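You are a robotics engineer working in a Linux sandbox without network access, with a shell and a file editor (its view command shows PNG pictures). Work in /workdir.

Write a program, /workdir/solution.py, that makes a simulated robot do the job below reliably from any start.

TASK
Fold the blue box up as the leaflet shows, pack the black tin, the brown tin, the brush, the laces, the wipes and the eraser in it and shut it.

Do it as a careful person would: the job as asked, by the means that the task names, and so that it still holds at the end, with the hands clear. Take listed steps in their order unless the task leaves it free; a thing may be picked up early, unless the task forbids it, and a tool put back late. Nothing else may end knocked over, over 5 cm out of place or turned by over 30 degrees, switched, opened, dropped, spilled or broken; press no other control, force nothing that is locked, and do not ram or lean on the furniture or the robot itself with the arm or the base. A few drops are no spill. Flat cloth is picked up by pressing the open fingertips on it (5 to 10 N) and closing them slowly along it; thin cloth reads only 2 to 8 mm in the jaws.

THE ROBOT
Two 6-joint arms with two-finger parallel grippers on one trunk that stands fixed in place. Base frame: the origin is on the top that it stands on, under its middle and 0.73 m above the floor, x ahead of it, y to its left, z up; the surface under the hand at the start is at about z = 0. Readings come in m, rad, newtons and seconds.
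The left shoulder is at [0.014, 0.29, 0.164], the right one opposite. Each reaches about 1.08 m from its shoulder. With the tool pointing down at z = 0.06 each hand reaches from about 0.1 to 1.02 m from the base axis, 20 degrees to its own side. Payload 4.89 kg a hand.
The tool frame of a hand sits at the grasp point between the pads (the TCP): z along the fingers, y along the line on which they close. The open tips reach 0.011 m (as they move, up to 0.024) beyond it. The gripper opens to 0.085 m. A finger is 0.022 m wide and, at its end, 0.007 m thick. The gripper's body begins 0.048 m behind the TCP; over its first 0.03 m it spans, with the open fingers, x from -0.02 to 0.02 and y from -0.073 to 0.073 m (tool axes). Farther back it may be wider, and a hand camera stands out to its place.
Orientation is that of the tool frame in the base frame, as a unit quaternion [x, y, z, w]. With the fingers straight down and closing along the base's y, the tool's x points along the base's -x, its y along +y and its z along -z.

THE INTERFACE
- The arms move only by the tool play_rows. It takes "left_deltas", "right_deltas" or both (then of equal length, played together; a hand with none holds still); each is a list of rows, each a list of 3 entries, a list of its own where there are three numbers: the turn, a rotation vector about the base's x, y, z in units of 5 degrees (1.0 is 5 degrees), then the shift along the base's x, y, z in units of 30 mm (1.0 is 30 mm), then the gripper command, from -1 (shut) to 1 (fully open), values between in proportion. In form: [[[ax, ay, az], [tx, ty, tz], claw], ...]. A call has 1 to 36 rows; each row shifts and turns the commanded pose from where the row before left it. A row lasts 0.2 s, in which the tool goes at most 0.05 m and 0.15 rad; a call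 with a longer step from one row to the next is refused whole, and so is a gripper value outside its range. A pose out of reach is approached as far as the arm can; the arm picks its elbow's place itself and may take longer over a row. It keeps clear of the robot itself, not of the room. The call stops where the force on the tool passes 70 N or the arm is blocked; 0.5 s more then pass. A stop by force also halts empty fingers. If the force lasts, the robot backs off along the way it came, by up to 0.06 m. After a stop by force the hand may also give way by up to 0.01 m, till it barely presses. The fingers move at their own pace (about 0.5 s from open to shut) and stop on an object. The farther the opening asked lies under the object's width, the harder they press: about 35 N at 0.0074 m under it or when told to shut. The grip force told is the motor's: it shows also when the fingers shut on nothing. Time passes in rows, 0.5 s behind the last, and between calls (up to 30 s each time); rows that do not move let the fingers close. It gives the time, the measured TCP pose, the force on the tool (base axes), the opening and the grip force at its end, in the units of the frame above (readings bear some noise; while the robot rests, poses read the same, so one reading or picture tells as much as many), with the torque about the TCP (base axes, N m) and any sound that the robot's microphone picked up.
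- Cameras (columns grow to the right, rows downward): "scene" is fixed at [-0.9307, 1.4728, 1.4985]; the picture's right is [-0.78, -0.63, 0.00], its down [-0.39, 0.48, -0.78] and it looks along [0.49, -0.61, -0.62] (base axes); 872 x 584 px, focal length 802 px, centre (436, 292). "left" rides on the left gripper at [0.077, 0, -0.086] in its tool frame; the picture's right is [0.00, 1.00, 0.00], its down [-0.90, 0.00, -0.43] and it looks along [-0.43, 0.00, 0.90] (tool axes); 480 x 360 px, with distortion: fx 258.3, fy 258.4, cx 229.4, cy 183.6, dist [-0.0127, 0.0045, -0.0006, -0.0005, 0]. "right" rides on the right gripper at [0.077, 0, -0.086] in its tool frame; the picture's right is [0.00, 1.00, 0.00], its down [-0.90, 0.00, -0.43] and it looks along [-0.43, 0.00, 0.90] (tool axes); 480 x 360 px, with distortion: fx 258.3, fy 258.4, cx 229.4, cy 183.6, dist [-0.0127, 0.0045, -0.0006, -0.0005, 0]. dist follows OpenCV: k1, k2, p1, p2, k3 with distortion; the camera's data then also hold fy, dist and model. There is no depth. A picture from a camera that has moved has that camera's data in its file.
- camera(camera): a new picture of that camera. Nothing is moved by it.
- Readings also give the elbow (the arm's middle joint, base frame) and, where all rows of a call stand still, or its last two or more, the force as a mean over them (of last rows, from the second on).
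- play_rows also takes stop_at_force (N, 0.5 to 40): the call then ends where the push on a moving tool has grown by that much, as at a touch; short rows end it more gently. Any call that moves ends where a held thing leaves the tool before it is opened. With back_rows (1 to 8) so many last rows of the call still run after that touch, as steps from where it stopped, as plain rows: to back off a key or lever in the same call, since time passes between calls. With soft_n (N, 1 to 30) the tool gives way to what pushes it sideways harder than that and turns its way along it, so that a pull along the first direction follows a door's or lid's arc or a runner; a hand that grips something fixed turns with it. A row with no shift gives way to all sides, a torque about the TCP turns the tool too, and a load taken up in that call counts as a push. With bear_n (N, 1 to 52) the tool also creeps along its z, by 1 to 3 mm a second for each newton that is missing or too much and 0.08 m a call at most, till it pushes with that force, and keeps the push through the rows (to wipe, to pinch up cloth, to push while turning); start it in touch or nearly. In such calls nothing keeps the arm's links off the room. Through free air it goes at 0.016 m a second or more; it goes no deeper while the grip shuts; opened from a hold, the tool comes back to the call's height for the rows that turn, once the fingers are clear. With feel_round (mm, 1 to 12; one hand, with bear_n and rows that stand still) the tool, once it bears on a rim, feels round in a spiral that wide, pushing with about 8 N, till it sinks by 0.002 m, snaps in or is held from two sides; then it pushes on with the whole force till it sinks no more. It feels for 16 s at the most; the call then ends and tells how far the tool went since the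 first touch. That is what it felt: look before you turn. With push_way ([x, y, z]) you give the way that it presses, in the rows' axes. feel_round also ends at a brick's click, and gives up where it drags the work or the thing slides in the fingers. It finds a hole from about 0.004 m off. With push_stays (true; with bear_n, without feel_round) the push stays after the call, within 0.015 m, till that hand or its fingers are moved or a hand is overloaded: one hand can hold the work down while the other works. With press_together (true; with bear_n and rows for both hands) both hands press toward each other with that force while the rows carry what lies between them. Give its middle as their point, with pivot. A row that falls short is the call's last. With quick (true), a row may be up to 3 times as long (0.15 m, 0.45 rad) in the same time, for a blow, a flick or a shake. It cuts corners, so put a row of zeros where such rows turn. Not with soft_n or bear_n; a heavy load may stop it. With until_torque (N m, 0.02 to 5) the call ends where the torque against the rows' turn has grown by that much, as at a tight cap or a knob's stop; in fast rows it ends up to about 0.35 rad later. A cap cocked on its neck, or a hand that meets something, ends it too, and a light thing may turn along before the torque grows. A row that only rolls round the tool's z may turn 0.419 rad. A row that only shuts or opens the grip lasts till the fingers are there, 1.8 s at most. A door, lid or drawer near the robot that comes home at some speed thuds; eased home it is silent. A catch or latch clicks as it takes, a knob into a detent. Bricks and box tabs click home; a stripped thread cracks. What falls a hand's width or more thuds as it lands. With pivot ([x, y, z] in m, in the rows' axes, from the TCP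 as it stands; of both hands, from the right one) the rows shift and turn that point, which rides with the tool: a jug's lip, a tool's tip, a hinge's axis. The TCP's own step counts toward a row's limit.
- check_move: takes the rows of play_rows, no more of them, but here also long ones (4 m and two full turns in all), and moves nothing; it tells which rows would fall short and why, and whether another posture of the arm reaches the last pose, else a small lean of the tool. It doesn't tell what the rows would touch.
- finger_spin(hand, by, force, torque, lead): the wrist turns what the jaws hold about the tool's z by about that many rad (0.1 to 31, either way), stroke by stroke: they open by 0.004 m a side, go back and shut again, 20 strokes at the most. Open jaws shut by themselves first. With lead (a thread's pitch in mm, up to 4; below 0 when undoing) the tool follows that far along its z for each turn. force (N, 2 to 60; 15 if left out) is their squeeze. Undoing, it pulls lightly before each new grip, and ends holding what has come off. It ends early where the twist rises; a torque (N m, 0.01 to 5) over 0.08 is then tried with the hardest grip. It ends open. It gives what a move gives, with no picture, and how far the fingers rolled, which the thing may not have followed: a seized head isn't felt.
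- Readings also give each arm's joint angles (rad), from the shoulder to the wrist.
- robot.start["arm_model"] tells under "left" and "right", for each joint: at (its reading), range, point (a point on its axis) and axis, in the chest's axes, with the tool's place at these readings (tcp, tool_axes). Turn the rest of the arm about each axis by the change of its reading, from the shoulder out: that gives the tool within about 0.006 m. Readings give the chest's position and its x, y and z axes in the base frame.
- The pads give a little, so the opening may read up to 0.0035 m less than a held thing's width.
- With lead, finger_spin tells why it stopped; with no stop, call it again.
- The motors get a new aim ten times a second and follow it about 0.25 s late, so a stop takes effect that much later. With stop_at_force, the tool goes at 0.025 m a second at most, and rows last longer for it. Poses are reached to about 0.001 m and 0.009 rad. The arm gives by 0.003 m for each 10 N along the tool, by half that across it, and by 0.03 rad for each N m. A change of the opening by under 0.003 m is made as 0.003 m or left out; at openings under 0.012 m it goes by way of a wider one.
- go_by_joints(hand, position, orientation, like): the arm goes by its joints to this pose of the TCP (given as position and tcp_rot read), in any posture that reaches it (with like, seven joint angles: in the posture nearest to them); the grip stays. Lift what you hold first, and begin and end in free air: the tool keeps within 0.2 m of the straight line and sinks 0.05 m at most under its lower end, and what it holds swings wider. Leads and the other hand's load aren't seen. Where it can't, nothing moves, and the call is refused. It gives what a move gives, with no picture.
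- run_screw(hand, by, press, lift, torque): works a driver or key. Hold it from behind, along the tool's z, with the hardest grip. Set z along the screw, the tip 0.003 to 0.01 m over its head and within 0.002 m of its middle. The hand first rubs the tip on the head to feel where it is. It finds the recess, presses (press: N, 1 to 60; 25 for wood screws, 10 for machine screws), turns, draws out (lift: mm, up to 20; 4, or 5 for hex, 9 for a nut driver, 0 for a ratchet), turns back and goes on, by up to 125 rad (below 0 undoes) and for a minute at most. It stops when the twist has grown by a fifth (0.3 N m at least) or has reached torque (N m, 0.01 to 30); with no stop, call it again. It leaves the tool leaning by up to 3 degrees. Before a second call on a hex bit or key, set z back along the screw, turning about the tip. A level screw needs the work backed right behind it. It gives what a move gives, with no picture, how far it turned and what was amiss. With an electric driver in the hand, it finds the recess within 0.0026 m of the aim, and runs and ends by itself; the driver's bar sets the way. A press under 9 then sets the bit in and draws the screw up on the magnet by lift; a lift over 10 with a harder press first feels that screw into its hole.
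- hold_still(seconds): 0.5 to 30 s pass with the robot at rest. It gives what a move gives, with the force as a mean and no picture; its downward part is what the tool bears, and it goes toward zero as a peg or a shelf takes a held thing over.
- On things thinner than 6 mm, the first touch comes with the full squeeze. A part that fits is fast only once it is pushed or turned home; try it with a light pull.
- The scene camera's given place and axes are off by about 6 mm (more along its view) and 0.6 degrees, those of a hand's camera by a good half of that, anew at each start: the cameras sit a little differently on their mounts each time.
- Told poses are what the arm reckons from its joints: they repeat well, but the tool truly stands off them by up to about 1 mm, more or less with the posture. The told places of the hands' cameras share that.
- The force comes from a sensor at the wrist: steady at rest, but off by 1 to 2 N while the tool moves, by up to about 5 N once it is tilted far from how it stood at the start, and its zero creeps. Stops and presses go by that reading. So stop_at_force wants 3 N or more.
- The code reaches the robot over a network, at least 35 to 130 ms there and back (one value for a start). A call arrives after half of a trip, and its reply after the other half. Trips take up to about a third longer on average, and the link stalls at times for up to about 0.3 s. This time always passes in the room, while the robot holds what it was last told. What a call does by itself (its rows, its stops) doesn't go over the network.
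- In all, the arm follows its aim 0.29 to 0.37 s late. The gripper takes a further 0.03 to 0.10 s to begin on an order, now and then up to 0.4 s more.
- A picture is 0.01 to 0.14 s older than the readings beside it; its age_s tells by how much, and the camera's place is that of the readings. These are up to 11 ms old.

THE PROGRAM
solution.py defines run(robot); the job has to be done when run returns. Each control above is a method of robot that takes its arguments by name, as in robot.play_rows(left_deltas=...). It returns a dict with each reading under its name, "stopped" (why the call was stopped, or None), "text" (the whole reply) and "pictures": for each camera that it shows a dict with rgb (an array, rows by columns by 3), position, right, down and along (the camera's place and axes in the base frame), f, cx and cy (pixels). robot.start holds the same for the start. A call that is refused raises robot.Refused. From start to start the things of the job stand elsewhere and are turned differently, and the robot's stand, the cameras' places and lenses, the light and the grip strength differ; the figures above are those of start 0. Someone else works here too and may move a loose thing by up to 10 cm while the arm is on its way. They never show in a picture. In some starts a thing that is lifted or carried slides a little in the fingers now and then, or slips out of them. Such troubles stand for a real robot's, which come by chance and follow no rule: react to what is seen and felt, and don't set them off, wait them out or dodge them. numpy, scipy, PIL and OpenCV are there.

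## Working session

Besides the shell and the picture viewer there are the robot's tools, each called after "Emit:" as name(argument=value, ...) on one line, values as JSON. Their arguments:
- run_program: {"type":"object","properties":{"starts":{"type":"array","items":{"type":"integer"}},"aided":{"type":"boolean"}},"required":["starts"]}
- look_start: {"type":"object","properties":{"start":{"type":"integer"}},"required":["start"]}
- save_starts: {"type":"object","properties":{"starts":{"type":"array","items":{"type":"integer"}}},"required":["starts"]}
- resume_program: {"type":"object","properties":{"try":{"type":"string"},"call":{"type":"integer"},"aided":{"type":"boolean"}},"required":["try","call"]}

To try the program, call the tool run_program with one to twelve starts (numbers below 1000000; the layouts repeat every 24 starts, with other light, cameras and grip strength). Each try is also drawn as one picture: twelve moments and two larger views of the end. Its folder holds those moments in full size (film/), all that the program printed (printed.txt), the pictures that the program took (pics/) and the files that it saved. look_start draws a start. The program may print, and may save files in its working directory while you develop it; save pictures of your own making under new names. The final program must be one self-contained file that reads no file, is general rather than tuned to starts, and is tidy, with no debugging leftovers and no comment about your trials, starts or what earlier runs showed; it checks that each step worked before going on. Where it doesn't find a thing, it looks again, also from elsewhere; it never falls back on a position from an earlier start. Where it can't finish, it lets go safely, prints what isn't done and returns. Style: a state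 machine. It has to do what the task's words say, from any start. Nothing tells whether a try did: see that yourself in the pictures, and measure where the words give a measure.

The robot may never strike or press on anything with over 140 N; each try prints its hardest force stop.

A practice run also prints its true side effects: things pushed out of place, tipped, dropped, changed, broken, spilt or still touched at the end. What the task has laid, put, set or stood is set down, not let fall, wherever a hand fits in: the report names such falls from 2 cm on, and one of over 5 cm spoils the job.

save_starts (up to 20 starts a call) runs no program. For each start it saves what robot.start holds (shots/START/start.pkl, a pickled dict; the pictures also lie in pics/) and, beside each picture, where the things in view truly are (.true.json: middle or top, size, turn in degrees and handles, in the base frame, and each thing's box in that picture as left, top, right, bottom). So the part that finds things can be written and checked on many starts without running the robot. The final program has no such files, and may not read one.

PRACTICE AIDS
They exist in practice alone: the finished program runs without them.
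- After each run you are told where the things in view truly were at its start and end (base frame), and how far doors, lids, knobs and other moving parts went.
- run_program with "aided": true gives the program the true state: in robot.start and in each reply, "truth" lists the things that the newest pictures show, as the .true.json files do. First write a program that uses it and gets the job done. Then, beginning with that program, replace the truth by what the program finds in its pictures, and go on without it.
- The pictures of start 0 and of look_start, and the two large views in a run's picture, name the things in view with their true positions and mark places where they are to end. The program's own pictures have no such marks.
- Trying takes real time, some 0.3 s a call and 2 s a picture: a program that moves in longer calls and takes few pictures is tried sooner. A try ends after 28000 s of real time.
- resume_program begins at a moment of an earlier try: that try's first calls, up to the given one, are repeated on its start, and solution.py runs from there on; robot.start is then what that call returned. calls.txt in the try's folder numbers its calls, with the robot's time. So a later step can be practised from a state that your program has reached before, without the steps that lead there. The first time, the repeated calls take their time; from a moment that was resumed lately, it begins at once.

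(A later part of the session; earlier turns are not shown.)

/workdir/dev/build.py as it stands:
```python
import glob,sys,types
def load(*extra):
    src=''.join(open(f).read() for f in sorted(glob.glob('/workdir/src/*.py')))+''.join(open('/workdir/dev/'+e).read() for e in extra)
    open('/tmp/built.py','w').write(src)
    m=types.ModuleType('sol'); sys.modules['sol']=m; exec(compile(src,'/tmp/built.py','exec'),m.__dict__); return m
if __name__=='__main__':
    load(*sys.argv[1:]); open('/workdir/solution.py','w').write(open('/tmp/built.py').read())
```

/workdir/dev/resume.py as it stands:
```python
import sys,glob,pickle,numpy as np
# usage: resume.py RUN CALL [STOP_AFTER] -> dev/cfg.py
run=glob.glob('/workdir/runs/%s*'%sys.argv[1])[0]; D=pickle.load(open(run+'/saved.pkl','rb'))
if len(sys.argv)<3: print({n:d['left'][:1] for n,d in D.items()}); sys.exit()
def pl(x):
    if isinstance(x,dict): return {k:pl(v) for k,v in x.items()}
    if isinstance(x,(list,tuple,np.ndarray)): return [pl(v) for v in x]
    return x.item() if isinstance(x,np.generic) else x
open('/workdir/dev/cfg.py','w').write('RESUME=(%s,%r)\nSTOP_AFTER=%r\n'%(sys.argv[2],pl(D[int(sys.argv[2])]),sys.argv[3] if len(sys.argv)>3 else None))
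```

```bash
cd /workdir && cat src/f_cell.py src/g_job.py; python dev/resume.py 062_start1; ls runs | tail -20; cat dev/dbg.py dev/sim.py
```

```text
# ---------------------------------------------------------------------------------------------
# Moving about, looking and carrying.

TABLE = (-0.05, -0.58), (0.53, 0.45)
SURVEY = [("A", (0.13, 0.2), -90, 0.4, 10), ("B", (0.2, -0.15), 90, 0.42, 10), ("A", (0.27, 0.17), -180, 0.44, 5),
          ("B", (0.25, -0.38), 90, 0.46, 20), ("B", (0.15, 0.1), 0, 0.42, 25), ("B", (0.2, 0.05), 180, 0.4, 0)]
SEARCH = [((0.33, -0.38), 90), ((0.16, -0.2), 0), ((0.36, -0.12), 0), ((0.1, -0.12), 90), ((0.22, 0.14), 90),
          ((0.24, -0.48), 45), ((0.2, -0.3), 150)]


class Cell(Rig):
    """The robot among the things on the table."""

    def __init__(self, robot):
        super().__init__(robot)
        self.room = Room()
        self.mounts = {hand: np.zeros(6) for hand in "AB"}

    def is_at(self, hand, pose):
        now = self.aim[hand]
        return (np.linalg.norm(now.tcp - pose.tcp) < 0.005 and np.abs(now.axes - pose.axes).max() < 0.03
                and now.width == pose.width)

    def travel(self, hand, goal, make_way=True):
        """Take a hand through free air to a pose."""
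        if self.is_at(hand, goal):
            return
        room, start = self.room, self.aim[hand].like(goal)
        still = self.aim[other(hand)]

        def gap_of(way, floor):
            steps = self.steps({hand: way}, 0.025, 12.0)
            return room.least_gap(steps[::3] + steps[1::3] + steps[2::3], floor, still)

        enough = min(0.012, room.gap(still, **{hand: start}), max(room.gap(still, **{hand: goal}), LEAST)) - 0.002
        ways = list(routes(hand, start, goal))
        for _ in range(4):
            way, gap = best_of(ways, gap_of, enough)
            if gap < min(enough - 0.004, LEAST):
                break
            if self.allows(hand, way):
                self.go(**{hand: way}, rest=1, carrying=room.load is not None)
                return self.sync(hand)
            ways = [w for w in ways if w is not way]
        if not make_way:
            raise NoWay(f"the {self.side[hand]} hand finds no free way")
        self.step_aside(other(hand), self.steps({hand: ways[0]}, 0.05, 30.0), make_way=False)
        self.travel(hand, goal, make_way=False)

    def step_aside(self, hand, moments, make_way=True):
        """Take a hand to a rest that leaves room for the other hand's poses."""
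        def gap_of(rest, _):
            return min(self.room.gap(poses[other(hand)], **{hand: rest}) for poses in moments)

        rests = [rest.but(width=self.aim[hand].width) for rest in RESTS[hand]]
        self.travel(hand, best_of(rests, gap_of, 0.03)[0], make_way)

    def approach(self, **poses):
        """Bring the hands to where a piece of work begins, and see that the box has stayed."""
        order = sorted(poses, key=lambda hand: -self.room.gap(self.aim[other(hand)], **{hand: poses[hand]}))
        for hands in (order, order[::-1], order):
            with suppress(NoWay):
                for hand in hands:
                    self.travel(hand, poses[hand])
            if all(self.is_at(hand, pose) for hand, pose in poses.items()):
                return self.glance(order)
        raise Trouble("the hands are in each other's way")

    def glance(self, hands):
        pass

    def perform(self, work, gap):
        """Do a piece of work on the box."""
        box = self.room.carton.place
        self.require(gap > 0, "the hands have no room")
        moments = rehearse(work, box)
        for hand in "AB":
            if hand not in moments[-1]:
                self.step_aside(hand, moments)
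        self.sounds = ""
        work(self, box)

    def picture(self, hand, level=0.0):
        """A view from where a hand is, of things that lie on a level."""
        picture = self.robot.camera(camera=self.side[hand])["pictures"][self.side[hand]]
        view = View(picture, self.mirror, hand, self.mounts[hand], robot_balls(self.aim, hand))
        view.position -= level * UP
        return view

    def look(self, hand, target, yaw, height, tilt=10.0):
        """A view of a point on the table, from about a direction and a height."""
        poses = [sighting(hand, (target[0] + x, target[1] + y), yaw + by, height + up, tilt + more)
                 for by in (0, 30, -30, 60, -60, 90, -90) for up in (0.0, 0.08)
                 for x, y in ((0, 0), (0.04, 0), (0, -0.05), (0, 0.05), (0.04, -0.1), (0.04, 0.1)) for more in (0, 14, -14)]
        pose, _ = best_of(poses, lambda pose, _: self.room.gap(**{hand: pose}), 0.02)
        self.step_aside(other(hand), [{hand: pose}])
        self.travel(hand, pose)
        return self.picture(hand)

    def survey(self):
        """Find the box, the leaflet and the items, and the cameras' errors along the way."""
        self.go(**{hand: self.aim[hand].at_height(0.38) for hand in "AB"})
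        self.go(A=sighting("A", (0.22, 0.2), 0, 0.52, 22), B=sighting("B", (0.22, -0.2), 0, 0.52, 22), rest=1)
        for _ in range(2):
            views = [self.picture(hand) for hand in "AB"]
            carton = find_carton(views, Carton(Place(0.2, 0.0, 0.0)), range(-180, 180, 4), 0.36)
            if abs(carton.place.yaw) <= 90:
                break
            self.set_sides(not self.mirrored)
        self.room = Room(carton=carton)
        views += [self.look(*sight) for sight in SURVEY]
        carton, share = fit_carton(views, carton, calibrate=True)
        self.require(share > 0.5, "the box is not found")
        self.room = Room(find_leaflet(views), carton)
        self.room = self.room.having(find_items(views, self.room, KINDS, (-0.05, -0.5), (0.52, 0.14)))

    def search(self, names):
        """Find items: first about where they were last seen, then all over the table."""
        known = [((place.x, place.y), 90) for name, place in self.room.items.items() if name in names]
        self.room = self.room.without(*names)
        for target, yaw in known + SEARCH:
            missing = [name for name in names if name not in self.room.items]
            if missing:
                view = self.look("B", target, yaw, 0.33)
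                low, high = np.maximum(np.subtract(target, 0.16), TABLE[0]), np.minimum(np.add(target, 0.16), TABLE[1])
                self.room = self.room.having(find_items([view], self.room, missing, low, high))
        self.require(set(names) <= set(self.room.items), "an item is not found")

    def see_box(self, expected, height=0.33):
        """Look at the box from both ends. Gives the views and the box, if it is bent as expected."""
        box = expected.place
        self.room = self.room.but(carton=expected)
        views = [self.look("A", box.at(0.0, 0.12), box.yaw - 90, height), self.look("B", box.at(0.0, -0.03), box.yaw + 90, height)]
        carton, share = fit_carton(views, expected, [name for name in ("far side", "near side") if expected.angle(name)])
        if share < 0.5:
            carton, share = fit_carton(views, find_carton(views, expected, range(-40, 41, 4), 0.13))
        self.room = self.room.but(carton=carton)
        return views, share

    def see_item(self, hand, name, place):
        """Where an item lies, in a view from just above a place; None if it is not there."""
        kind, middle = KINDS[name], np.array([place.x, place.y])
        view = self.picture(hand, self.room.without(name).level(kind, place))
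        seen = find_items([view], self.room, [name], middle - 0.03, middle + 0.03).get(name)
        return seen and replace(seen, yaw=place.yaw + (0.0 if kind.round else wrap(seen.yaw - place.yaw, 180)))

    def holds(self):
        grasp = self.room.load
        return grasp is not None and abs(self.opening(grasp.hand) - grasp.span + 0.001) < 0.005

    def take(self, name, grasp):
        """Pick an item up; gives where it lay."""
        hand, place = grasp.hand, self.room.items[name]
        self.travel(hand, grasp.around(place).backed(HOVER))
        seen = self.see_item(hand, name, place)
        self.require(seen and seen.apart(place, 0.03) < 0.012, f"the {name} has moved")
        self.room = self.room.without(name)
        around = grasp.around(seen).shifted(UP * self.room.level(grasp.kind, seen))
        self.go(**{hand: around.backed(0.03)})
        self.sync(hand)
        self.go(**{hand: around}, step=0.005, guard=8)
        self.grip(hand, grasp.span - 0.012)
        self.room = self.room.but(load=grasp)
        self.require(self.holds(), f"the {name} is not in the fingers")
        self.go(**{hand: self.aim[hand].shifted(UP * 0.04)}, step=0.02, carrying=True)
        return seen

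    def put(self, name, place):
        """Set the carried item down, and see where it lies."""
        grasp = self.room.load
        hand, level = grasp.hand, self.room.level(grasp.kind, place)
        down = grasp.pose(place, level).opened(self.aim[hand].width)
        self.travel(hand, down.shifted(UP * (0.07 if level else 0.04)))
        self.require(self.holds(), f"the {name} has slipped out")
        try:
            self.go(**{hand: down}, step=0.005, guard=6, carrying=True)
        except Bump:
            self.require(self.measured(hand).point[2] - down.point[2] < 0.008, f"something lies under the {name}")
        self.grip(hand, grasp.span + 0.005)
        self.room = self.room.but(load=None).having({name: place})
        self.go(**{hand: self.aim[hand].shifted(UP * HOVER)}, step=0.02, rest=1)
        seen = self.see_item(hand, name, place)
        self.require(seen, f"the {name} is not where it was set down")
        self.room = self.room.having({name: seen})

    def carry(self, name, grasp, goal):
        """Take an item to a place; if it cannot be set down there, it goes back."""
        start = self.room.items[name]
        way = [grasp.pose(start.toward(goal, part), HOVER) for part in np.linspace(0, 1, 5)]
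        self.step_aside(other(grasp.hand), [{grasp.hand: pose} for pose in way])
        start = self.take(name, grasp)
        try:
            self.put(name, goal)
        except Trouble:
            if self.holds():
                self.go(**{grasp.hand: self.aim[grasp.hand].at_height(ABOVE)}, carrying=True)
                self.put(name, start)
            raise

    def let_go_all(self):
        """Set down what is carried, loosen the fingers and take the hands up."""
        if self.holds():
            hand = self.room.load.hand
            with suppress(Trouble):
                self.go(**{hand: self.aim[hand].at_height(0.004)}, step=0.005, guard=6)
        self.room = self.room.but(load=None)
        self.wait(0.5)
        self.sync("A", "B")
        for hand in "AB":
            with suppress(Trouble):
                if self.opening(hand) > self.aim[hand].width + 0.001:
                    self.grip(hand, min(OPEN, self.opening(hand) + 0.012))
                back = self.aim[hand].backed(0.03)
                if back.point[2] < 0.17:
                    self.go(**{hand: [back, back.at_height(max(back.point[2], 0.14))]}, step=0.015)


# ---------------------------------------------------------------------------------------------
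# The job.

State = Enum("State", "SURVEY FIND PLAN DECIDE PARK SLIDE FOLD CHECK PACK RECOVER LEAVE GIVE_UP DONE")
TRIES = 5


class Job:
    """The state machine. Each state is the method of its name, and gives the next state."""

    def __init__(self, robot):
        self.cell = Cell(robot)
        self.left = list(STEPS)
        self.course, self.sweep, self.far = {}, None, 0.0
        self.subject = None
        self.failures = Counter()

    def run(self):
        state = State.SURVEY
        while state is not State.DONE:
            try:
                state = getattr(self, state.name.lower())()
            except (Trouble, self.cell.robot.Refused) as trouble:
                print(f"{state.name.lower()} ({self.subject or 'start'}): {trouble}")
                self.failures[self.subject] += 1
                if state is State.GIVE_UP:
                    return
                state = State.RECOVER if self.failures[self.subject] < TRIES else State.GIVE_UP

    def survey(self):
        self.cell.survey()
        return State.FIND

    def find(self):
        """Look again for the items whose place is not known."""
        self.cell.search([name for name in KINDS if name not in self.cell.room.items])
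        return State.PLAN

    def plan(self):
        room = self.cell.room
        self.course = itinerary(room.leaflet, room.carton, self.left)
        self.left = list(self.course)
        self.sweep = Sweep(room.leaflet, room.carton, self.course)
        self.far = self.far or table_reach(room)
        return State.DECIDE

    def decide(self):
        if not self.left:
            return State.LEAVE
        room, self.subject = self.cell.room, self.left[0]
        goal = self.course[self.subject].place
        if in_the_way(room, self.sweep, self.course):
            return State.PARK
        if room.carton.place.apart(goal) > 0.012 and drags(room.carton, goal):
            return State.SLIDE
        return State.PACK if self.subject in KINDS else State.FOLD

    def park(self):
        room = self.cell.room
        for self.subject in in_the_way(room, self.sweep, self.course):
            choice = parking(room, self.subject, self.sweep, self.course, self.far)
            if choice:
                self.cell.carry(self.subject, *choice)
                return State.DECIDE
        raise Trouble("there is no way to set it aside")

    def slide(self):
        cell, goal = self.cell, self.course[self.subject].place
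        carton = cell.room.carton
        cell.perform(*choose(cell.room.but(carton=None), drags(carton, goal), carton.place))
        cell.see_box(carton.moved(goal))
        cell.require(cell.room.carton.place.apart(goal) < 0.012, "the box did not follow")
        return State.DECIDE

    def fold(self):
        room = self.cell.room
        self.cell.perform(*STEPS[self.subject].choice(room.without(*(n for n in KINDS if n not in self.left)), room.carton))
        return State.CHECK

    def check(self):
        cell = self.cell
        views, share = cell.see_box(cell.room.carton.bent(STEPS[self.subject].angles))
        return self.done()

    def pack(self):
        cell, name = self.cell, self.subject
        choice = packing(cell.room, name)
        cell.require(choice, "the hand has no room")
        cell.carry(name, *choice)
        cell.require(inside_gap(cell.room.carton.place, KINDS[name], cell.room.items[name]) > -0.003, "it lies askew")
        return self.done()

    def done(self):
        self.left.remove(self.subject)
        del self.course[self.subject]
        return State.DECIDE

    def recover(self):
        cell = self.cell
        cell.let_go_all()
        if not self.far:
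            return State.SURVEY
        cell.see_box(cell.room.carton, 0.42)
        cell.search([name for name in KINDS if name in self.left])
        return State.PLAN

    def leave(self):
        for hand in "BA":
            self.cell.step_aside(hand, [{other(hand): RESTS[other(hand)][0]}])
        print("The box is folded, packed and shut.")
        return State.DONE

    def give_up(self):
        print("Not done:", ", ".join(self.left) or "taking the hands clear")
        self.cell.let_go_all()
        return State.DONE


def run(robot):
    Job(robot).run()
{30: ['far side'], 60: ['far side'], 73: ['far side'], 86: ['far side'], 118: ['far side'], 151: ['far side'], 182: ['far side'], 215: ['far side'], 228: ['far side'], 241: ['far side']}
054_start23
055_start0
056_start0
057_start0
058_start0
059_start0
060_start0
061_start0
062_start1
062_start12
062_start2
062_start21
062_start6
062_start9
063_start1
063_start12
063_start21
063_start6
064_start9
065_start1

# ---------------------------------------------------------------- dev helpers
import pickle
np.set_printoptions(precision=4,suppress=True,linewidth=200)
SHORT={'front wall':'FW','back wall':'BW','wall top':'WT','inner wall':'IW','lid':'LID','lid flap':'FLAP','left lid wing':'LW','right lid wing':'RW'}
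def things(rig,reply=None):
    t=(reply or rig.reply).get('truth') or []
    rig.T=getattr(rig,'T',{})
    t=[x for x in t if x['name']!='leaflet' or abs(x['centre'][1])<.6]
    for x in t: rig.T[x['name']]=x
    return {x['name']:x for x in t}
def snap(rig,*cams,save=None):
    T={}
    for c in cams or ('scene',):
        c=rig.side.get(c,c); r=rig.robot.camera(camera=c); T.update(things(rig,r))
        if save: pickle.dump((dict(r['pictures'][c]),r.get('truth')),open(save+'_'+c+'.pkl','wb'))
    return T
def angs(T):
    b=T.get('blue box')
    return ('box %s %s %s '%(b['centre'],b['yaw'],b['tilt']) if b else '')+' '.join('%s:%g'%(SHORT.get(n[9:],''.join(k[0] for k in n[9:].split()).upper()),t['now']) for n,t in sorted(T.items()) if 'now' in t and n.startswith('blue') and abs(t['now'])>0.5)
def see(rig,*cams): print('   ',angs(snap(rig,*cams)))
def truebox(rig):
    b=rig.T['blue box']; m=rig.mirror[1,1]
    return Place(b['centre'][0],b['centre'][1]*m,wrap(b['yaw'] if m>0 else 180-b['yaw']))
def show(rig,box,tag,hands='AB'):
    snd=[l for l in rig.reply['text'].split('\n') if 'sound' in l or 'click' in l or 'hear' in l or 'short' in l]
    print(tag,*['%s %s F%s w%.4f'%(h,np.round(box.local(rig.measured(h).point)*1000,1),np.round(turn(-box.yaw)@rig.force(h),1),rig.opening(h)) for h in hands],snd or '','|',angs(things(rig)))

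TN={}
def trueitems(rig):
    m=rig.mirror[1,1]; out={}
    for n in KINDS:
        t=rig.T.get(TN.get(n,n))
        if t: out[n]=Place(t['centre'][0],t['centre'][1]*m,0.0 if 'tin' in n else wrap(t['yaw']*m,180))
    return out
def trueleaflet(rig):
    t=rig.T.get('leaflet'); m=rig.mirror[1,1]
    if not t: return None
    p=Place(t['centre'][0],t['centre'][1]*m,wrap((t['yaw']+90)*m)); q=p.at(-0.0965,0)
    return Place(q[0],q[1],p.yaw)
def why(room,moments):
    best=(9,)
    for i,poses in enumerate(moments):
        bodies=[]
        for hand,pose in poses.items():
            f=hand_balls(pose); arm,reach=arm_balls(hand,pose); bodies.append(np.concatenate([f,arm]))
            balls=np.concatenate([f,arm[3:]]); up=f[f[:,3]>.01]
            a=robot_distance(balls[:,:3])-balls[:,3]; b=room.distance(balls[:,:3])-balls[:,3]
            for n,g in (('reach',reach),('robot%d'%a.argmin(),a.min()),('room%d'%b.argmin(),b.min()),('table',(up[:,2]-up[:,3]).min()),('own arm',ball_gap(f,arm[:8]))):
                best=min(best,(round(float(g),4),hand,n,i,len(moments)))
        if len(bodies)==2:
            a,b=bodies; d=np.linalg.norm(a[:,None,:3]-b[None,:,:3],axis=2)-a[:,None,3]-b[None,:,3]-.008
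            best=min(best,(round(float(d.min()),4),'AB',str(tuple(int(k) for k in np.unravel_index(d.argmin(),d.shape))),i,len(moments)))
    return best
"""offline dry run of the whole job on a kinematic stand-in (vision replaced by expectation)"""
import sys,time; sys.path.insert(0,'/workdir/dev')
import build,data,fake,numpy as np
S=build.load('dbg.py')
def dry(s,verbose=False):
    r=data.R(data.survey(s)[1]); rob=fake.Fake(None); job=S.Job(rob); c=job.cell
    def measured(h): return c.aim[h] if getattr(c,'on',0) else S.Rig.measured(c,h)
    c.measured=measured; c.on=1
    c.picture=lambda *a,**k:None; c.glance=lambda *a:None
    req=c.require
    c.require=lambda cond,why: req(cond,why) if any(k in why for k in('free way','room')) else None
    def survey():
        c.go(**{h:c.aim[h].at_height(.38) for h in 'AB'}); c.go(A=S.sighting('A',(.22,.2),0,.52,22),B=S.sighting('B',(.22,-.2),0,.52,22))
        c.room=S.Room(carton=S.Carton(S.truebox(r)))
        for v in S.SURVEY: c.look(*v)
        c.room=S.Room(S.trueleaflet(r),c.room.carton,S.trueitems(r))
        if verbose: c.see_box(c.room.carton,.42)
    c.survey=survey
    tr=c.travel
    def travel(hand,goal,make_way=True):
        st=c.aim[hand].like(goal); o=c.aim[S.other(hand)]
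        try: return tr(hand,goal,make_way)
        except S.Trouble:
            P=lambda p:'(%.3f %.3f %.3f y%.0f l%.0f w%.3f)'%(*p.point,p.yaw,np.linalg.norm(p.lean),p.width)
            still={S.other(hand):o}; keep=c.aim; c.aim={hand:st,**still}
            res=[(c.room.least_gap(c.steps({hand:w},.025,12.),-1,o),w) for w in S.routes(hand,st,goal)]; g,w=max(res,key=lambda r:r[0])
            print('   ',hand,P(st),P(goal),'other',P(o),'load',bool(c.room.load),'ends %.4f %.4f best %.4f'%(c.room.gap(o,**{hand:st}),c.room.gap(**{hand:goal}),g),S.why(c.room,[{**m,**still} for m in c.steps({hand:w},.025,12.)]))
            c.aim=keep; raise
    c.travel=travel
    S.fit_carton=lambda v,e,*a,**k:(e,1.0); S.judge=lambda v,e,*a,**k:(e,None)
    c.see_item=lambda h,n,p:p; c.holds=lambda:c.room.load is not None
    job.recover=lambda:S.State.DONE
    t=time.time(); job.run(); print(s,'left',job.left[:1],'calls',rob.calls,'rows',rob.n,'%.0fs'%(time.time()-t),flush=True)
for s in eval(sys.argv[1]): dry(s,True)
```

```bash
cd /workdir && cat src/e_sight.py
```

```text
# ---------------------------------------------------------------------------------------------
# Sight, with the two hand cameras.

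LEAST_SHOWN = {"red": 0.45, "green": 0.45, "white": 0.55, "metal": 0.25, "wood": 0.38}
COLOURS = list(LEAST_SHOWN)
TINS = ("black tin", "brown tin")


def robot_balls(aim, hand):
    """Balls that cover what a hand's camera can see of the robot."""
    pose = aim[hand]
    half = pose.width / 2
    finger = [(s * (half + 0.006), h, 0.0135) for s in (-1, 1) for h in (0.001, 0.01, 0.02, 0.032, 0.044)]
    finger += [(s * (a * half + b), h, r) for s in (-1, 1) for a, b, h, r in (
        (0.9, 0.018, 0.052, 0.018), (0.7, 0.032, 0.064, 0.019), (0.5, 0.043, 0.075, 0.02), (0.3, 0.052, 0.087, 0.022),
        (0.3, 0.016, 0.07, 0.02))]
    own = [(*(pose.tcp + pose.axes @ (0, y, pose.lever[2] - h)), r) for y, h, r in finger]
    fixed = [(ARM_BASE[0], s * ARM_BASE[1], z, r) for s in (-1, 1)
             for z, r in ((0.0, 0.079), (0.04, 0.075), (0.1, 0.07), (0.16, 0.07))]
    fixed += [(0, 0, 0.02, 0.056), (0, 0, 0.06, 0.04)] + [(x, 0, 0.1, 0.036) for x in np.arange(-0.11, 0.06, 0.027)]
    fixed += [(0, 0, z, 0.021) for z in np.arange(0.12, 0.5, 0.025)]
    arms = [arm_balls(h, aim[h])[0] + (0, 0, 0, 0.017) for h in "AB"]
    return np.concatenate([own, fixed, hand_balls(aim[other(hand)]), arms[0][:16], arms[1][:16],
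                           arms["AB".index(other(hand))][16:]])


class View:
    """A picture, and the place that it was taken from.

    mount is the camera's error on its mount: a shift (m) and a turn (degrees) in its own axes.
    """

    def __init__(self, picture, mirror, hand, mount, balls):
        self.hand, self.mount = hand, mount
        self.rgb = cv2.GaussianBlur(np.asarray(picture["rgb"], np.float32), (0, 0), 0.6)
        self.position = mirror @ picture["position"]
        self.axes = mirror @ np.array([picture["right"], picture["down"], picture["along"]]).T
        self.focal = np.array([picture["f"], picture.get("fy", picture["f"])])
        self.centre = np.array([picture["cx"], picture["cy"]])
        self.dist = picture.get("dist", np.zeros(5))
        self.clear = self.unhidden(balls)

    def unhidden(self, balls):
        rows, columns = self.rgb.shape[:2]
        pixels = np.stack(np.meshgrid(np.arange(1, columns, 3), np.arange(1, rows, 3)), axis=-1)
        rays = np.concatenate([(pixels - self.centre) / self.focal, np.ones((*pixels.shape[:2], 1))], axis=-1)
        rays /= np.linalg.norm(rays, axis=-1, keepdims=True)
        centres = (balls[:, :3] - self.position) @ self.axes
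        tangents = np.sqrt(np.maximum((centres ** 2).sum(axis=1) - balls[:, 3] ** 2, 1e-9))
        clear = (rays @ centres.T < tangents).all(axis=-1).astype(np.float32)
        clear = cv2.resize(clear, (columns, rows), interpolation=cv2.INTER_NEAREST)
        return cv2.erode(clear, np.ones((5, 5)), borderValue=0)

    def project(self, points):
        """Pixels of points; those behind the camera come to lie far outside the picture."""
        local = ((points - self.position) @ self.axes - self.mount[:3]) @ rotation(self.mount[3:])
        depth = np.maximum(local[..., 2], 1e-3)
        x, y = local[..., 0] / depth, local[..., 1] / depth
        k1, k2, p1, p2, k3 = self.dist
        r2 = np.minimum(x * x + y * y, 1.6)
        gain = 1 + r2 * (k1 + r2 * (k2 + r2 * k3))
        near = r2 < 1.6
        u = x * gain + near * (2 * p1 * x * y + p2 * (r2 + 2 * x * x))
        v = y * gain + near * (2 * p2 * x * y + p1 * (r2 + 2 * y * y))
        return np.clip(np.stack([u, v], axis=-1) * self.focal + self.centre, -2e4, 2e4)

    def cast(self, points, z=0.0):
        """Where points seem to lie on a level plane."""
        rays = points - self.position
        return self.position + rays * ((z - self.position[2]) / np.minimum(rays[..., 2:], -0.02))

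    @cached_property
    def colours(self):
        """For each colour that matters, how much each pixel has it, from 0 to 1."""
        red, green, blue = cv2.split(self.rgb)
        warm, purple = contrast(red, blue), contrast(red, green) + contrast(blue, green)
        found = {"blue": ramp(-warm, 0.08, 0.2) * ramp(contrast(blue, green), 0.03, 0.09),
                 "red": ramp(purple, 0.05, 0.13) * ramp(warm, 0.05, 0.12), "green": ramp(-purple, 0.16, 0.24)}
        plain = (1 - found["blue"]) * (1 - found["red"]) * (1 - found["green"])
        found["white"] = plain * ramp(-warm, -0.19, -0.13) * ramp(green, 90, 140)
        found["wood"] = plain * ramp(warm, 0.06, 0.16) * ramp(green, 50, 80)
        found["metal"] = plain
        return found

    @cached_property
    def slopes(self):
        return edge_tensor(self.rgb)


def contrast(a, b):
    return (a - b) / (a + b + 12)


def edge_tensor(rgb):
    """How fast the colour changes at each pixel: the squares along columns and rows, and their product."""
    tone = np.sqrt(rgb + 10)
    du, dv = (cv2.Sobel(tone, -1, *way, scale=1 / 8) for way in ((1, 0), (0, 1)))
    return np.stack([(du * du).sum(axis=-1), (dv * dv).sum(axis=-1), (du * dv).sum(axis=-1)], axis=-1)


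def ramp(value, low, high):
    return np.clip((value - low) / (high - low), 0, 1).astype(np.float32)


def sample(image, pixels):
    """An image's values at pixels (any shape with a last axis of two); 0 outside."""
    grid = np.asarray(pixels, np.float32)
    values = cv2.remap(image, grid if grid.ndim == 3 else grid[:, None], None, cv2.INTER_LINEAR)
    return values if grid.ndim == 3 else values[:, 0]


class Grid:
    """Square cells over a part of the table: x down the rows, y along the columns."""

    def __init__(self, low, high, cell):
        self.low, self.cell = np.array(low), cell
        self.xy = np.stack(np.meshgrid(*(np.arange(a, b, cell) for a, b in zip(low, high)), indexing="ij"), axis=-1)

    def points(self, z):
        return np.concatenate([self.xy, np.full((*self.xy.shape[:2], 1), z)], axis=-1)

    def cells(self, points):
        """The columns and rows of points."""
        return (points[..., 1::-1] - self.low[::-1]) / self.cell

    def stamp(self, polygons, radius):
        """A square image, of a radius in m, of polygons given about its middle."""
        half = math.ceil(radius / self.cell)
        image = np.zeros((2 * half + 1, 2 * half + 1), np.uint8)
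        for polygon in polygons:
            cv2.fillPoly(image, [np.int32(np.round((np.array(polygon)[:, 1::-1] / self.cell + half) * 16))], 1, shift=4)
        return image.astype(np.float32)

    def peak(self, score):
        index = np.unravel_index(np.argmax(score), score.shape)
        return float(score[index]), self.xy[index]


def match(image, stamp):
    return cv2.filter2D(image, -1, stamp, borderType=cv2.BORDER_CONSTANT)


def find_carton(views, carton, turns, reach):
    """Roughly where the box lies, within a reach of the given one and turned by one of the turns."""
    middle = np.array([carton.place.x, carton.place.y])
    grid = Grid(middle - reach - 0.42, middle + reach + 0.42, 0.006)
    signs = []
    for view in views:
        pixels = view.project(grid.points(CARD))
        signs.append((2 * sample(view.colours["blue"], pixels) - 1) * sample(view.clear, pixels))
    within = np.abs(grid.xy - middle).max(axis=-1) <= reach
    best = (-np.inf, None)
    for by in turns:
        turned = carton.moved(replace(carton.place, yaw=carton.place.yaw + by))
        score = 0.0
        for view, sign in zip(views, signs):
            shape = grid.stamp([view.cast(turned.corners(name), CARD)[:, :2] - middle for name in PANELS], 0.42)
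            score = score + match(sign, 2 * shape - cv2.dilate(shape, np.ones((9, 9))))
        value, (x, y) = grid.peak(np.where(within, score, -np.inf))
        best = max(best, (value, Place(x, y, turned.place.yaw)), key=lambda pair: pair[0])
    return carton.moved(best[1])


def silhouette(view, carton):
    """An image of the card's faces as a camera should see them, and each panel's face height."""
    image = np.zeros(view.clear.shape, np.uint8)
    faces = {}
    for name, (axes, origin) in carton.frames.items():
        faces[name] = CARD if (view.position - origin) @ axes[:, 2] > 0 else 0.0
        for z in {faces[name], CARD / 2}:
            cv2.fillPoly(image, [np.int32(np.round(view.project(carton.corners(name, z)) * 16))], 1, shift=4)
    return image.astype(np.float32), faces


def outline_marks(name, spacing=0.005):
    """Points along a panel's outline in its flat coordinates, and the outward normals there."""
    outline = np.array(PANELS[name].outline)
    following = np.roll(outline, -1, axis=0)
    sense = np.sign((outline[:, 0] * following[:, 1] - outline[:, 1] * following[:, 0]).sum())
    marks = []
    for a, b in zip(outline, following):
        length = np.linalg.norm(b - a)
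        if length > 0.012:
            normal = sense * np.array([b[1] - a[1], a[0] - b[0]]) / length
            marks += [(*(a + (b - a) * t / length), *normal)
                      for t in np.linspace(0.004, length - 0.004, round(length / spacing))]
    return np.array(marks)


MARKS = {name: outline_marks(name) for name in PANELS}


def mark_pixels(view, carton, faces, shift=(0.0, 0.0)):
    """Pixels of all outline marks, shifted along their normals and their tangents."""
    points = []
    for name, marks in MARKS.items():
        axes, origin = carton.frames[name]
        flat = marks[:, :2] + shift[0] * marks[:, 2:] + shift[1] * marks[:, :1:-1] * (-1, 1)
        points.append(np.c_[flat, np.full(len(flat), faces[name])] @ axes.T + origin)
    return view.project(np.concatenate(points))


def card_edges(view, carton, search):
    """Where the card's edge is seen, within search pixels of the marks on its silhouette.

    Gives the panels' faces, and for the marks: which were looked for, which were found, the edge's
    pixels and its normals.
    """
    image, faces = silhouette(view, carton)
    pixels = mark_pixels(view, carton, faces)
    tangents = mark_pixels(view, carton, faces, (0.0, 0.001)) - pixels
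    normals = tangents[:, ::-1] * (1, -1) / (np.linalg.norm(tangents, axis=1, keepdims=True) + 1e-9)
    normals *= np.sign(((mark_pixels(view, carton, faces, (0.001, 0.0)) - pixels) * normals).sum(axis=1))[:, None]
    offsets = np.arange(-search - 3, search + 3.1, 0.5)
    lines = pixels[:, None] + offsets[:, None] * normals[:, None]
    model = sample(image, lines)
    sought = ((sample(view.clear, lines).min(axis=1) > 0.5) & (model[:, (offsets > 2.4) & (offsets < 6)].max(axis=1) < 0.5)
              & (model[:, (offsets < -0.9) & (offsets > -4)].min(axis=1) > 0.5))
    tint, blue = sample(view.rgb[..., 2] - view.rgb[..., 0], lines), sample(view.colours["blue"], lines)
    fall = tint[:, 4:-8] - tint[:, 8:-4]
    edge = (blue[:, 2:-10] > 0.6) & (blue[:, 10:-2] < 0.3)
    at = np.clip(np.argmax(fall * edge / (1 + np.abs(offsets[6:-6]) / (2 * search)), axis=1), 1, fall.shape[1] - 2)
    every = np.arange(len(at))
    before, top, after = fall[every, at - 1], fall[every, at], fall[every, at + 1]
    fine = np.clip(0.5 * (before - after) / np.minimum(before - 2 * top + after, -1e-3), -1, 1)
    found = sought & edge[every, at] & (top > 12)
    return faces, sought, found, pixels + (offsets[6 + at] + 0.5 * fine)[:, None] * normals, normals


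def fit_carton(views, carton, loose=(), calibrate=False):
    """Fit the box's place, the loose panels' angles and, if asked, the cameras' mounts to the views.

    Gives the box and the share of its outline that is seen where it should be.
    """
    mounts = list({view.hand: view.mount for view in views}.values()) if calibrate else []
    start = np.r_[carton.place.x, carton.place.y, carton.place.yaw, [carton.angle(name) for name in loose],
                  *mounts]
    spread = np.r_[0.03, 0.03, 10.0, [3.0] * len(loose), ([0.003] * 3 + [0.35] * 3) * len(mounts)]

    def apply(values):
        for mount, part in zip(mounts, values[3 + len(loose):].reshape(-1, 6)):
            mount[:] = part
        return carton.moved(Place(*values[:3])).bent(dict(zip(loose, values[3:])))

    values = start.copy()
    for search in (12, 8, 5, 3, 3):
        edges = [card_edges(view, apply(values), search) for view in views]

        def misses(trial):
            model = apply(trial)
            return np.concatenate([((mark_pixels(view, model, faces) - seen) * normals).sum(axis=1)[found]
                                   for view, (faces, _, found, seen, normals) in zip(views, edges)])

        miss = misses(values)
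        slopes = np.array([(misses(values + 0.01 * row) - miss) / 0.01 for row in np.diag(spread)]).T
        step = np.zeros(len(values))
        for scale in np.geomspace(search, max(0.5, search / 6), 5):
            weights = 0.5 / (1 + ((miss + slopes @ step) / scale) ** 2) ** 2
            step = -np.linalg.solve(slopes.T * weights @ slopes + np.eye(len(values)),
                                    slopes.T * weights @ miss + (values - start) / spread)
        values = values + step * spread
    fitting = (np.abs(misses(values)) < 1.5).sum()
    return apply(values), fitting / max(40, sum(sought.sum() for _, sought, *_ in edges))


class TopView:
    """The views blended on the plane of the items' tops: edges by direction, and colours."""

    def __init__(self, views, grid):
        self.grid = grid
        seen, edges, colours = 0.0, 0.0, {}
        for view in views:
            pixels = view.project(grid.points(0.02))
            clear = cv2.erode(sample(view.clear, pixels), np.ones((3, 3)))
            yy, xx, xy = cv2.split(edge_tensor(cv2.GaussianBlur(sample(view.rgb, pixels), (0, 0), 0.7)))
            edges = edges + np.array([xx - yy, 2 * xy]) * clear / (xx + yy + 0.12)
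            seen = seen + clear
            for name, image in view.colours.items():
                colours[name] = colours.get(name, 0.0) + sample(image, pixels) * clear
        self.edges = np.float32(edges / np.maximum(seen + 0.3, 1.3) * 1.3)
        self.colours = {name: image / np.maximum(seen, 0.5) for name, image in colours.items()}

    def guesses(self, kind, allowed, count=3):
        """The likeliest places of an item among the allowed cells."""
        grid, (points, normals) = self.grid, kind.marks
        radius = kind.length / 2 + 0.008
        turns = [0] if kind.round else range(-90, 90, 6)
        scores = []
        for yaw in turns:
            outline, ways = points @ turn(yaw).T, normals @ turn(yaw).T
            inside = grid.stamp([0.85 * outline], radius)
            stamps = np.zeros((2, *inside.shape), np.float32)
            rows, columns = np.round(outline[:, :2].T / grid.cell).astype(int) + len(inside) // 2
            np.add.at(stamps, (0, rows, columns), ways[:, 0] ** 2 - ways[:, 1] ** 2)
            np.add.at(stamps, (1, rows, columns), 2 * ways[:, 0] * ways[:, 1])
            edge = sum(map(match, self.edges, stamps)) / len(points)
            scores.append(edge * match(self.colours[kind.colour], inside / inside.sum()))
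        score, places = np.max(scores, axis=0) * allowed, []
< truncated lines 301-309 >
...""
    points, normals = kind.marks
    turns = np.array([turn(yaw) for yaw in places[:, 2]])
    points = np.einsum("pij,mj->pmi", turns, points) + (places * (1, 1, 0) + UP * kind.height)[:, None]
    normals = np.einsum("pij,mj->pmi", turns, normals)
    seen = sample(view.clear, view.project(points)) > 0.5
    if kind.round:
        ring, inner, outer = (np.sqrt(sample(view.rgb, view.project(points + by * normals)).mean(axis=-1) + 10)
                              for by in (0.0, -0.0025, 0.0025))
        return seen * np.maximum(ring - (inner + outer) / 2, 0), seen

    def across(marks):
        pixels = view.project(marks)
        u, v = np.moveaxis(view.project(marks + 0.001 * np.cross(UP, normals)) - pixels, -1, 0)
        uu, vv, uv = np.moveaxis(sample(view.slopes, pixels), -1, 0)
        return np.sqrt(np.abs(v * v * uu + u * u * vv - 2 * u * v * uv) / (u * u + v * v + 1e-9))

    facing = ((view.position - points) * normals).sum(axis=-1) > 0
    return seen * (across(points) + 0.5 * facing * across(points * (1, 1, 0))), seen


def fit_item(views, kind, place):
    """Fit an item's place to the views. Gives the place, and how well its outline shows there, from 0 to 1."""
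    best = np.array([place.x, place.y, place.yaw])
    spins = [0] if kind.round else [0, -1, 1]
    pattern = np.array(list(itertools.product((0, -1, 1, -2, 2), (0, -1, 1, -2, 2), spins)), float)
    for size in (0.0015, 0.0007, 0.0004):
        places = best + pattern * (size, size, size * 1500)
        strength, seen = np.array([item_edges(view, kind, places) for view in views]).swapaxes(0, 1)
        index = np.argmax((strength / (strength + 1.5)).sum(axis=(0, 2)))
        best = places[index]
    shown = (strength / (strength + 0.3)).sum(axis=0)[index] / np.maximum(seen.sum(axis=0)[index], 1)
    return Place(*best), float(np.sort(shown)[:len(shown) // 2].mean())


def rated(views, top, kind, guess):
    """How well an item's outline and colour show near a guess, and the place that fits best."""
    place, shown = fit_item(views, kind, guess)
    inside = place.at(0, 0) + 0.7 * kind.marks[0] @ turn(place.yaw).T
    colour = sample(top.colours[kind.colour], top.grid.cells(inside)).mean()
    return shown * min(1.0, colour / 0.75), place


def warmth(views, place):
    """How brown a tin's label is, in the view with the least glare."""
    kind, most = KINDS[TINS[0]], -1.0
    points = place.at(0.0, 0.0, kind.height) + np.concatenate([part * kind.marks[0] for part in (0.3, 0.55, 0.75)])
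    for view in views:
        pixels = view.project(points)
        if sample(view.clear, pixels).min() > 0.5:
            red, _, blue = np.median(sample(view.rgb, pixels), axis=0)
            most = max(most, contrast(red, blue))
    return most


def find_items(views, room, names, low, high):
    """The places of those named items that are seen between two corners, clear of the room's other things."""
    grid = Grid(np.subtract(low, 0.05), np.add(high, 0.05), 0.0025)
    top = TopView(views, grid)
    within = ((grid.xy > low) & (grid.xy < high)).all(axis=-1)
    others = {name: place for name, place in room.items.items() if name not in names}
    found = {}
    for name in sorted(names, key=lambda name: COLOURS.index(KINDS[name].colour)):
        kind = KINDS[name]
        free = Room(room.leaflet, None, {**others, **found}).distance(grid.points(0.01).reshape(-1, 3)) > 0.01
        guesses = top.guesses(kind, within & free.reshape(within.shape))
        score, place = max((rated(views, top, kind, guess) for guess in guesses), key=lambda fit: fit[0])
        if score > LEAST_SHOWN[kind.colour]:
            found[name] = place
    if set(TINS) <= set(names):
        tins = sorted((found.pop(name) for name in TINS if name in found), key=partial(warmth, views))
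        lone_brown = len(tins) == 1 and warmth(views, tins[0]) > 0.165
        found.update(zip(TINS[::-1] if lone_brown else TINS, tins))
    return found


def find_leaflet(views):
    """The leaflet's place, by the white line of its foot; None where there is none."""
    grid = Grid((-0.35, -0.45), (0.7, 0.7), 0.003)
    paper, seen = 0.0, 0.0
    for view in views:
        pixels = view.project(grid.points(0.0))
        paper = paper + sample(view.colours["white"] * view.clear, pixels)
        seen = seen + sample(view.clear, pixels)
    paper = (2 * paper - seen) / np.maximum(seen, 1.0)
    best = (0.3, None)
    for yaw in itertools.chain(range(-30, 31), range(150, 211)):
        def strip(near, half):
            return grid.stamp([np.array([(near, -half, 0), (0.008, -half, 0), (0.008, half, 0), (near, half, 0)])
                               @ turn(yaw).T], 0.25)
        foot, about = strip(0.0015, LEAFLET_HALF), strip(-0.008, LEAFLET_HALF + 0.025)
        behind = (grid.xy[..., 0] < 0.1) == (yaw > 90)
        value, (x, y) = grid.peak(match(paper, (2 * foot - about) / about.sum()) * behind)
        best = max(best, (value, Place(x, y, yaw)), key=lambda pair: pair[0])
    return best[1]
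```

```bash
cd /workdir && sed -i "s#run=glob.glob('/workdir/runs/%s\*'%sys.argv\[1\])\[0\]#run='/workdir/runs/'+sys.argv[1]#" dev/resume.py && python dev/resume.py 062_start1 && python dev/resume.py 062_start1 337 tabs && echo "TRIES=1" >> dev/cfg.py && python dev/build.py dbg.py log.py cfg.py; sed -n 296,312p src/e_sight.py; nproc; free -g
```

```text
{32: ['far side'], 45: ['far side'], 58: ['far side'], 88: ['near side'], 129: ['near side'], 159: ['far back ear'], 180: ['far back ear'], 205: ['far front ear'], 230: ['near back ear'], 255: ['near front ear'], 280: ['inner wall'], 310: ['front wall'], 337: ['tabs'], 380: ['tabs'], 423: ['tabs'], 449: ['tabs'], 478: ['tabs'], 524: ['tabs'], 553: ['tabs'], 582: ['tabs']}
            np.add.at(stamps, (0, rows, columns), ways[:, 0] ** 2 - ways[:, 1] ** 2)
            np.add.at(stamps, (1, rows, columns), 2 * ways[:, 0] * ways[:, 1])
            edge = sum(map(match, self.edges, stamps)) / len(points)
            scores.append(edge * match(self.colours[kind.colour], inside / inside.sum()))
        score, places = np.max(scores, axis=0) * allowed, []
        for _ in range(count):
            index = np.unravel_index(np.argmax(score), score.shape)
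            places.append(Place(*grid.xy[index], turns[np.argmax([s[index] for s in scores])]))
            score = score * (np.linalg.norm(grid.xy - grid.xy[index], axis=-1) > 0.008)
        return places


def item_edges(view, kind, places):
    """How clearly the marks of an item's outline show at each place (rows of x, y, yaw), and which are in view."""
    points, normals = kind.marks
    turns = np.array([turn(yaw) for yaw in places[:, 2]])
    points = np.einsum("pij,mj->pmi", turns, points) + (places * (1, 1, 0) + UP * kind.height)[:, None]
2
               total        used        free      shared  buff/cache   available
Mem:               3           0           3           0           0           3
Swap:              0           0           0
```

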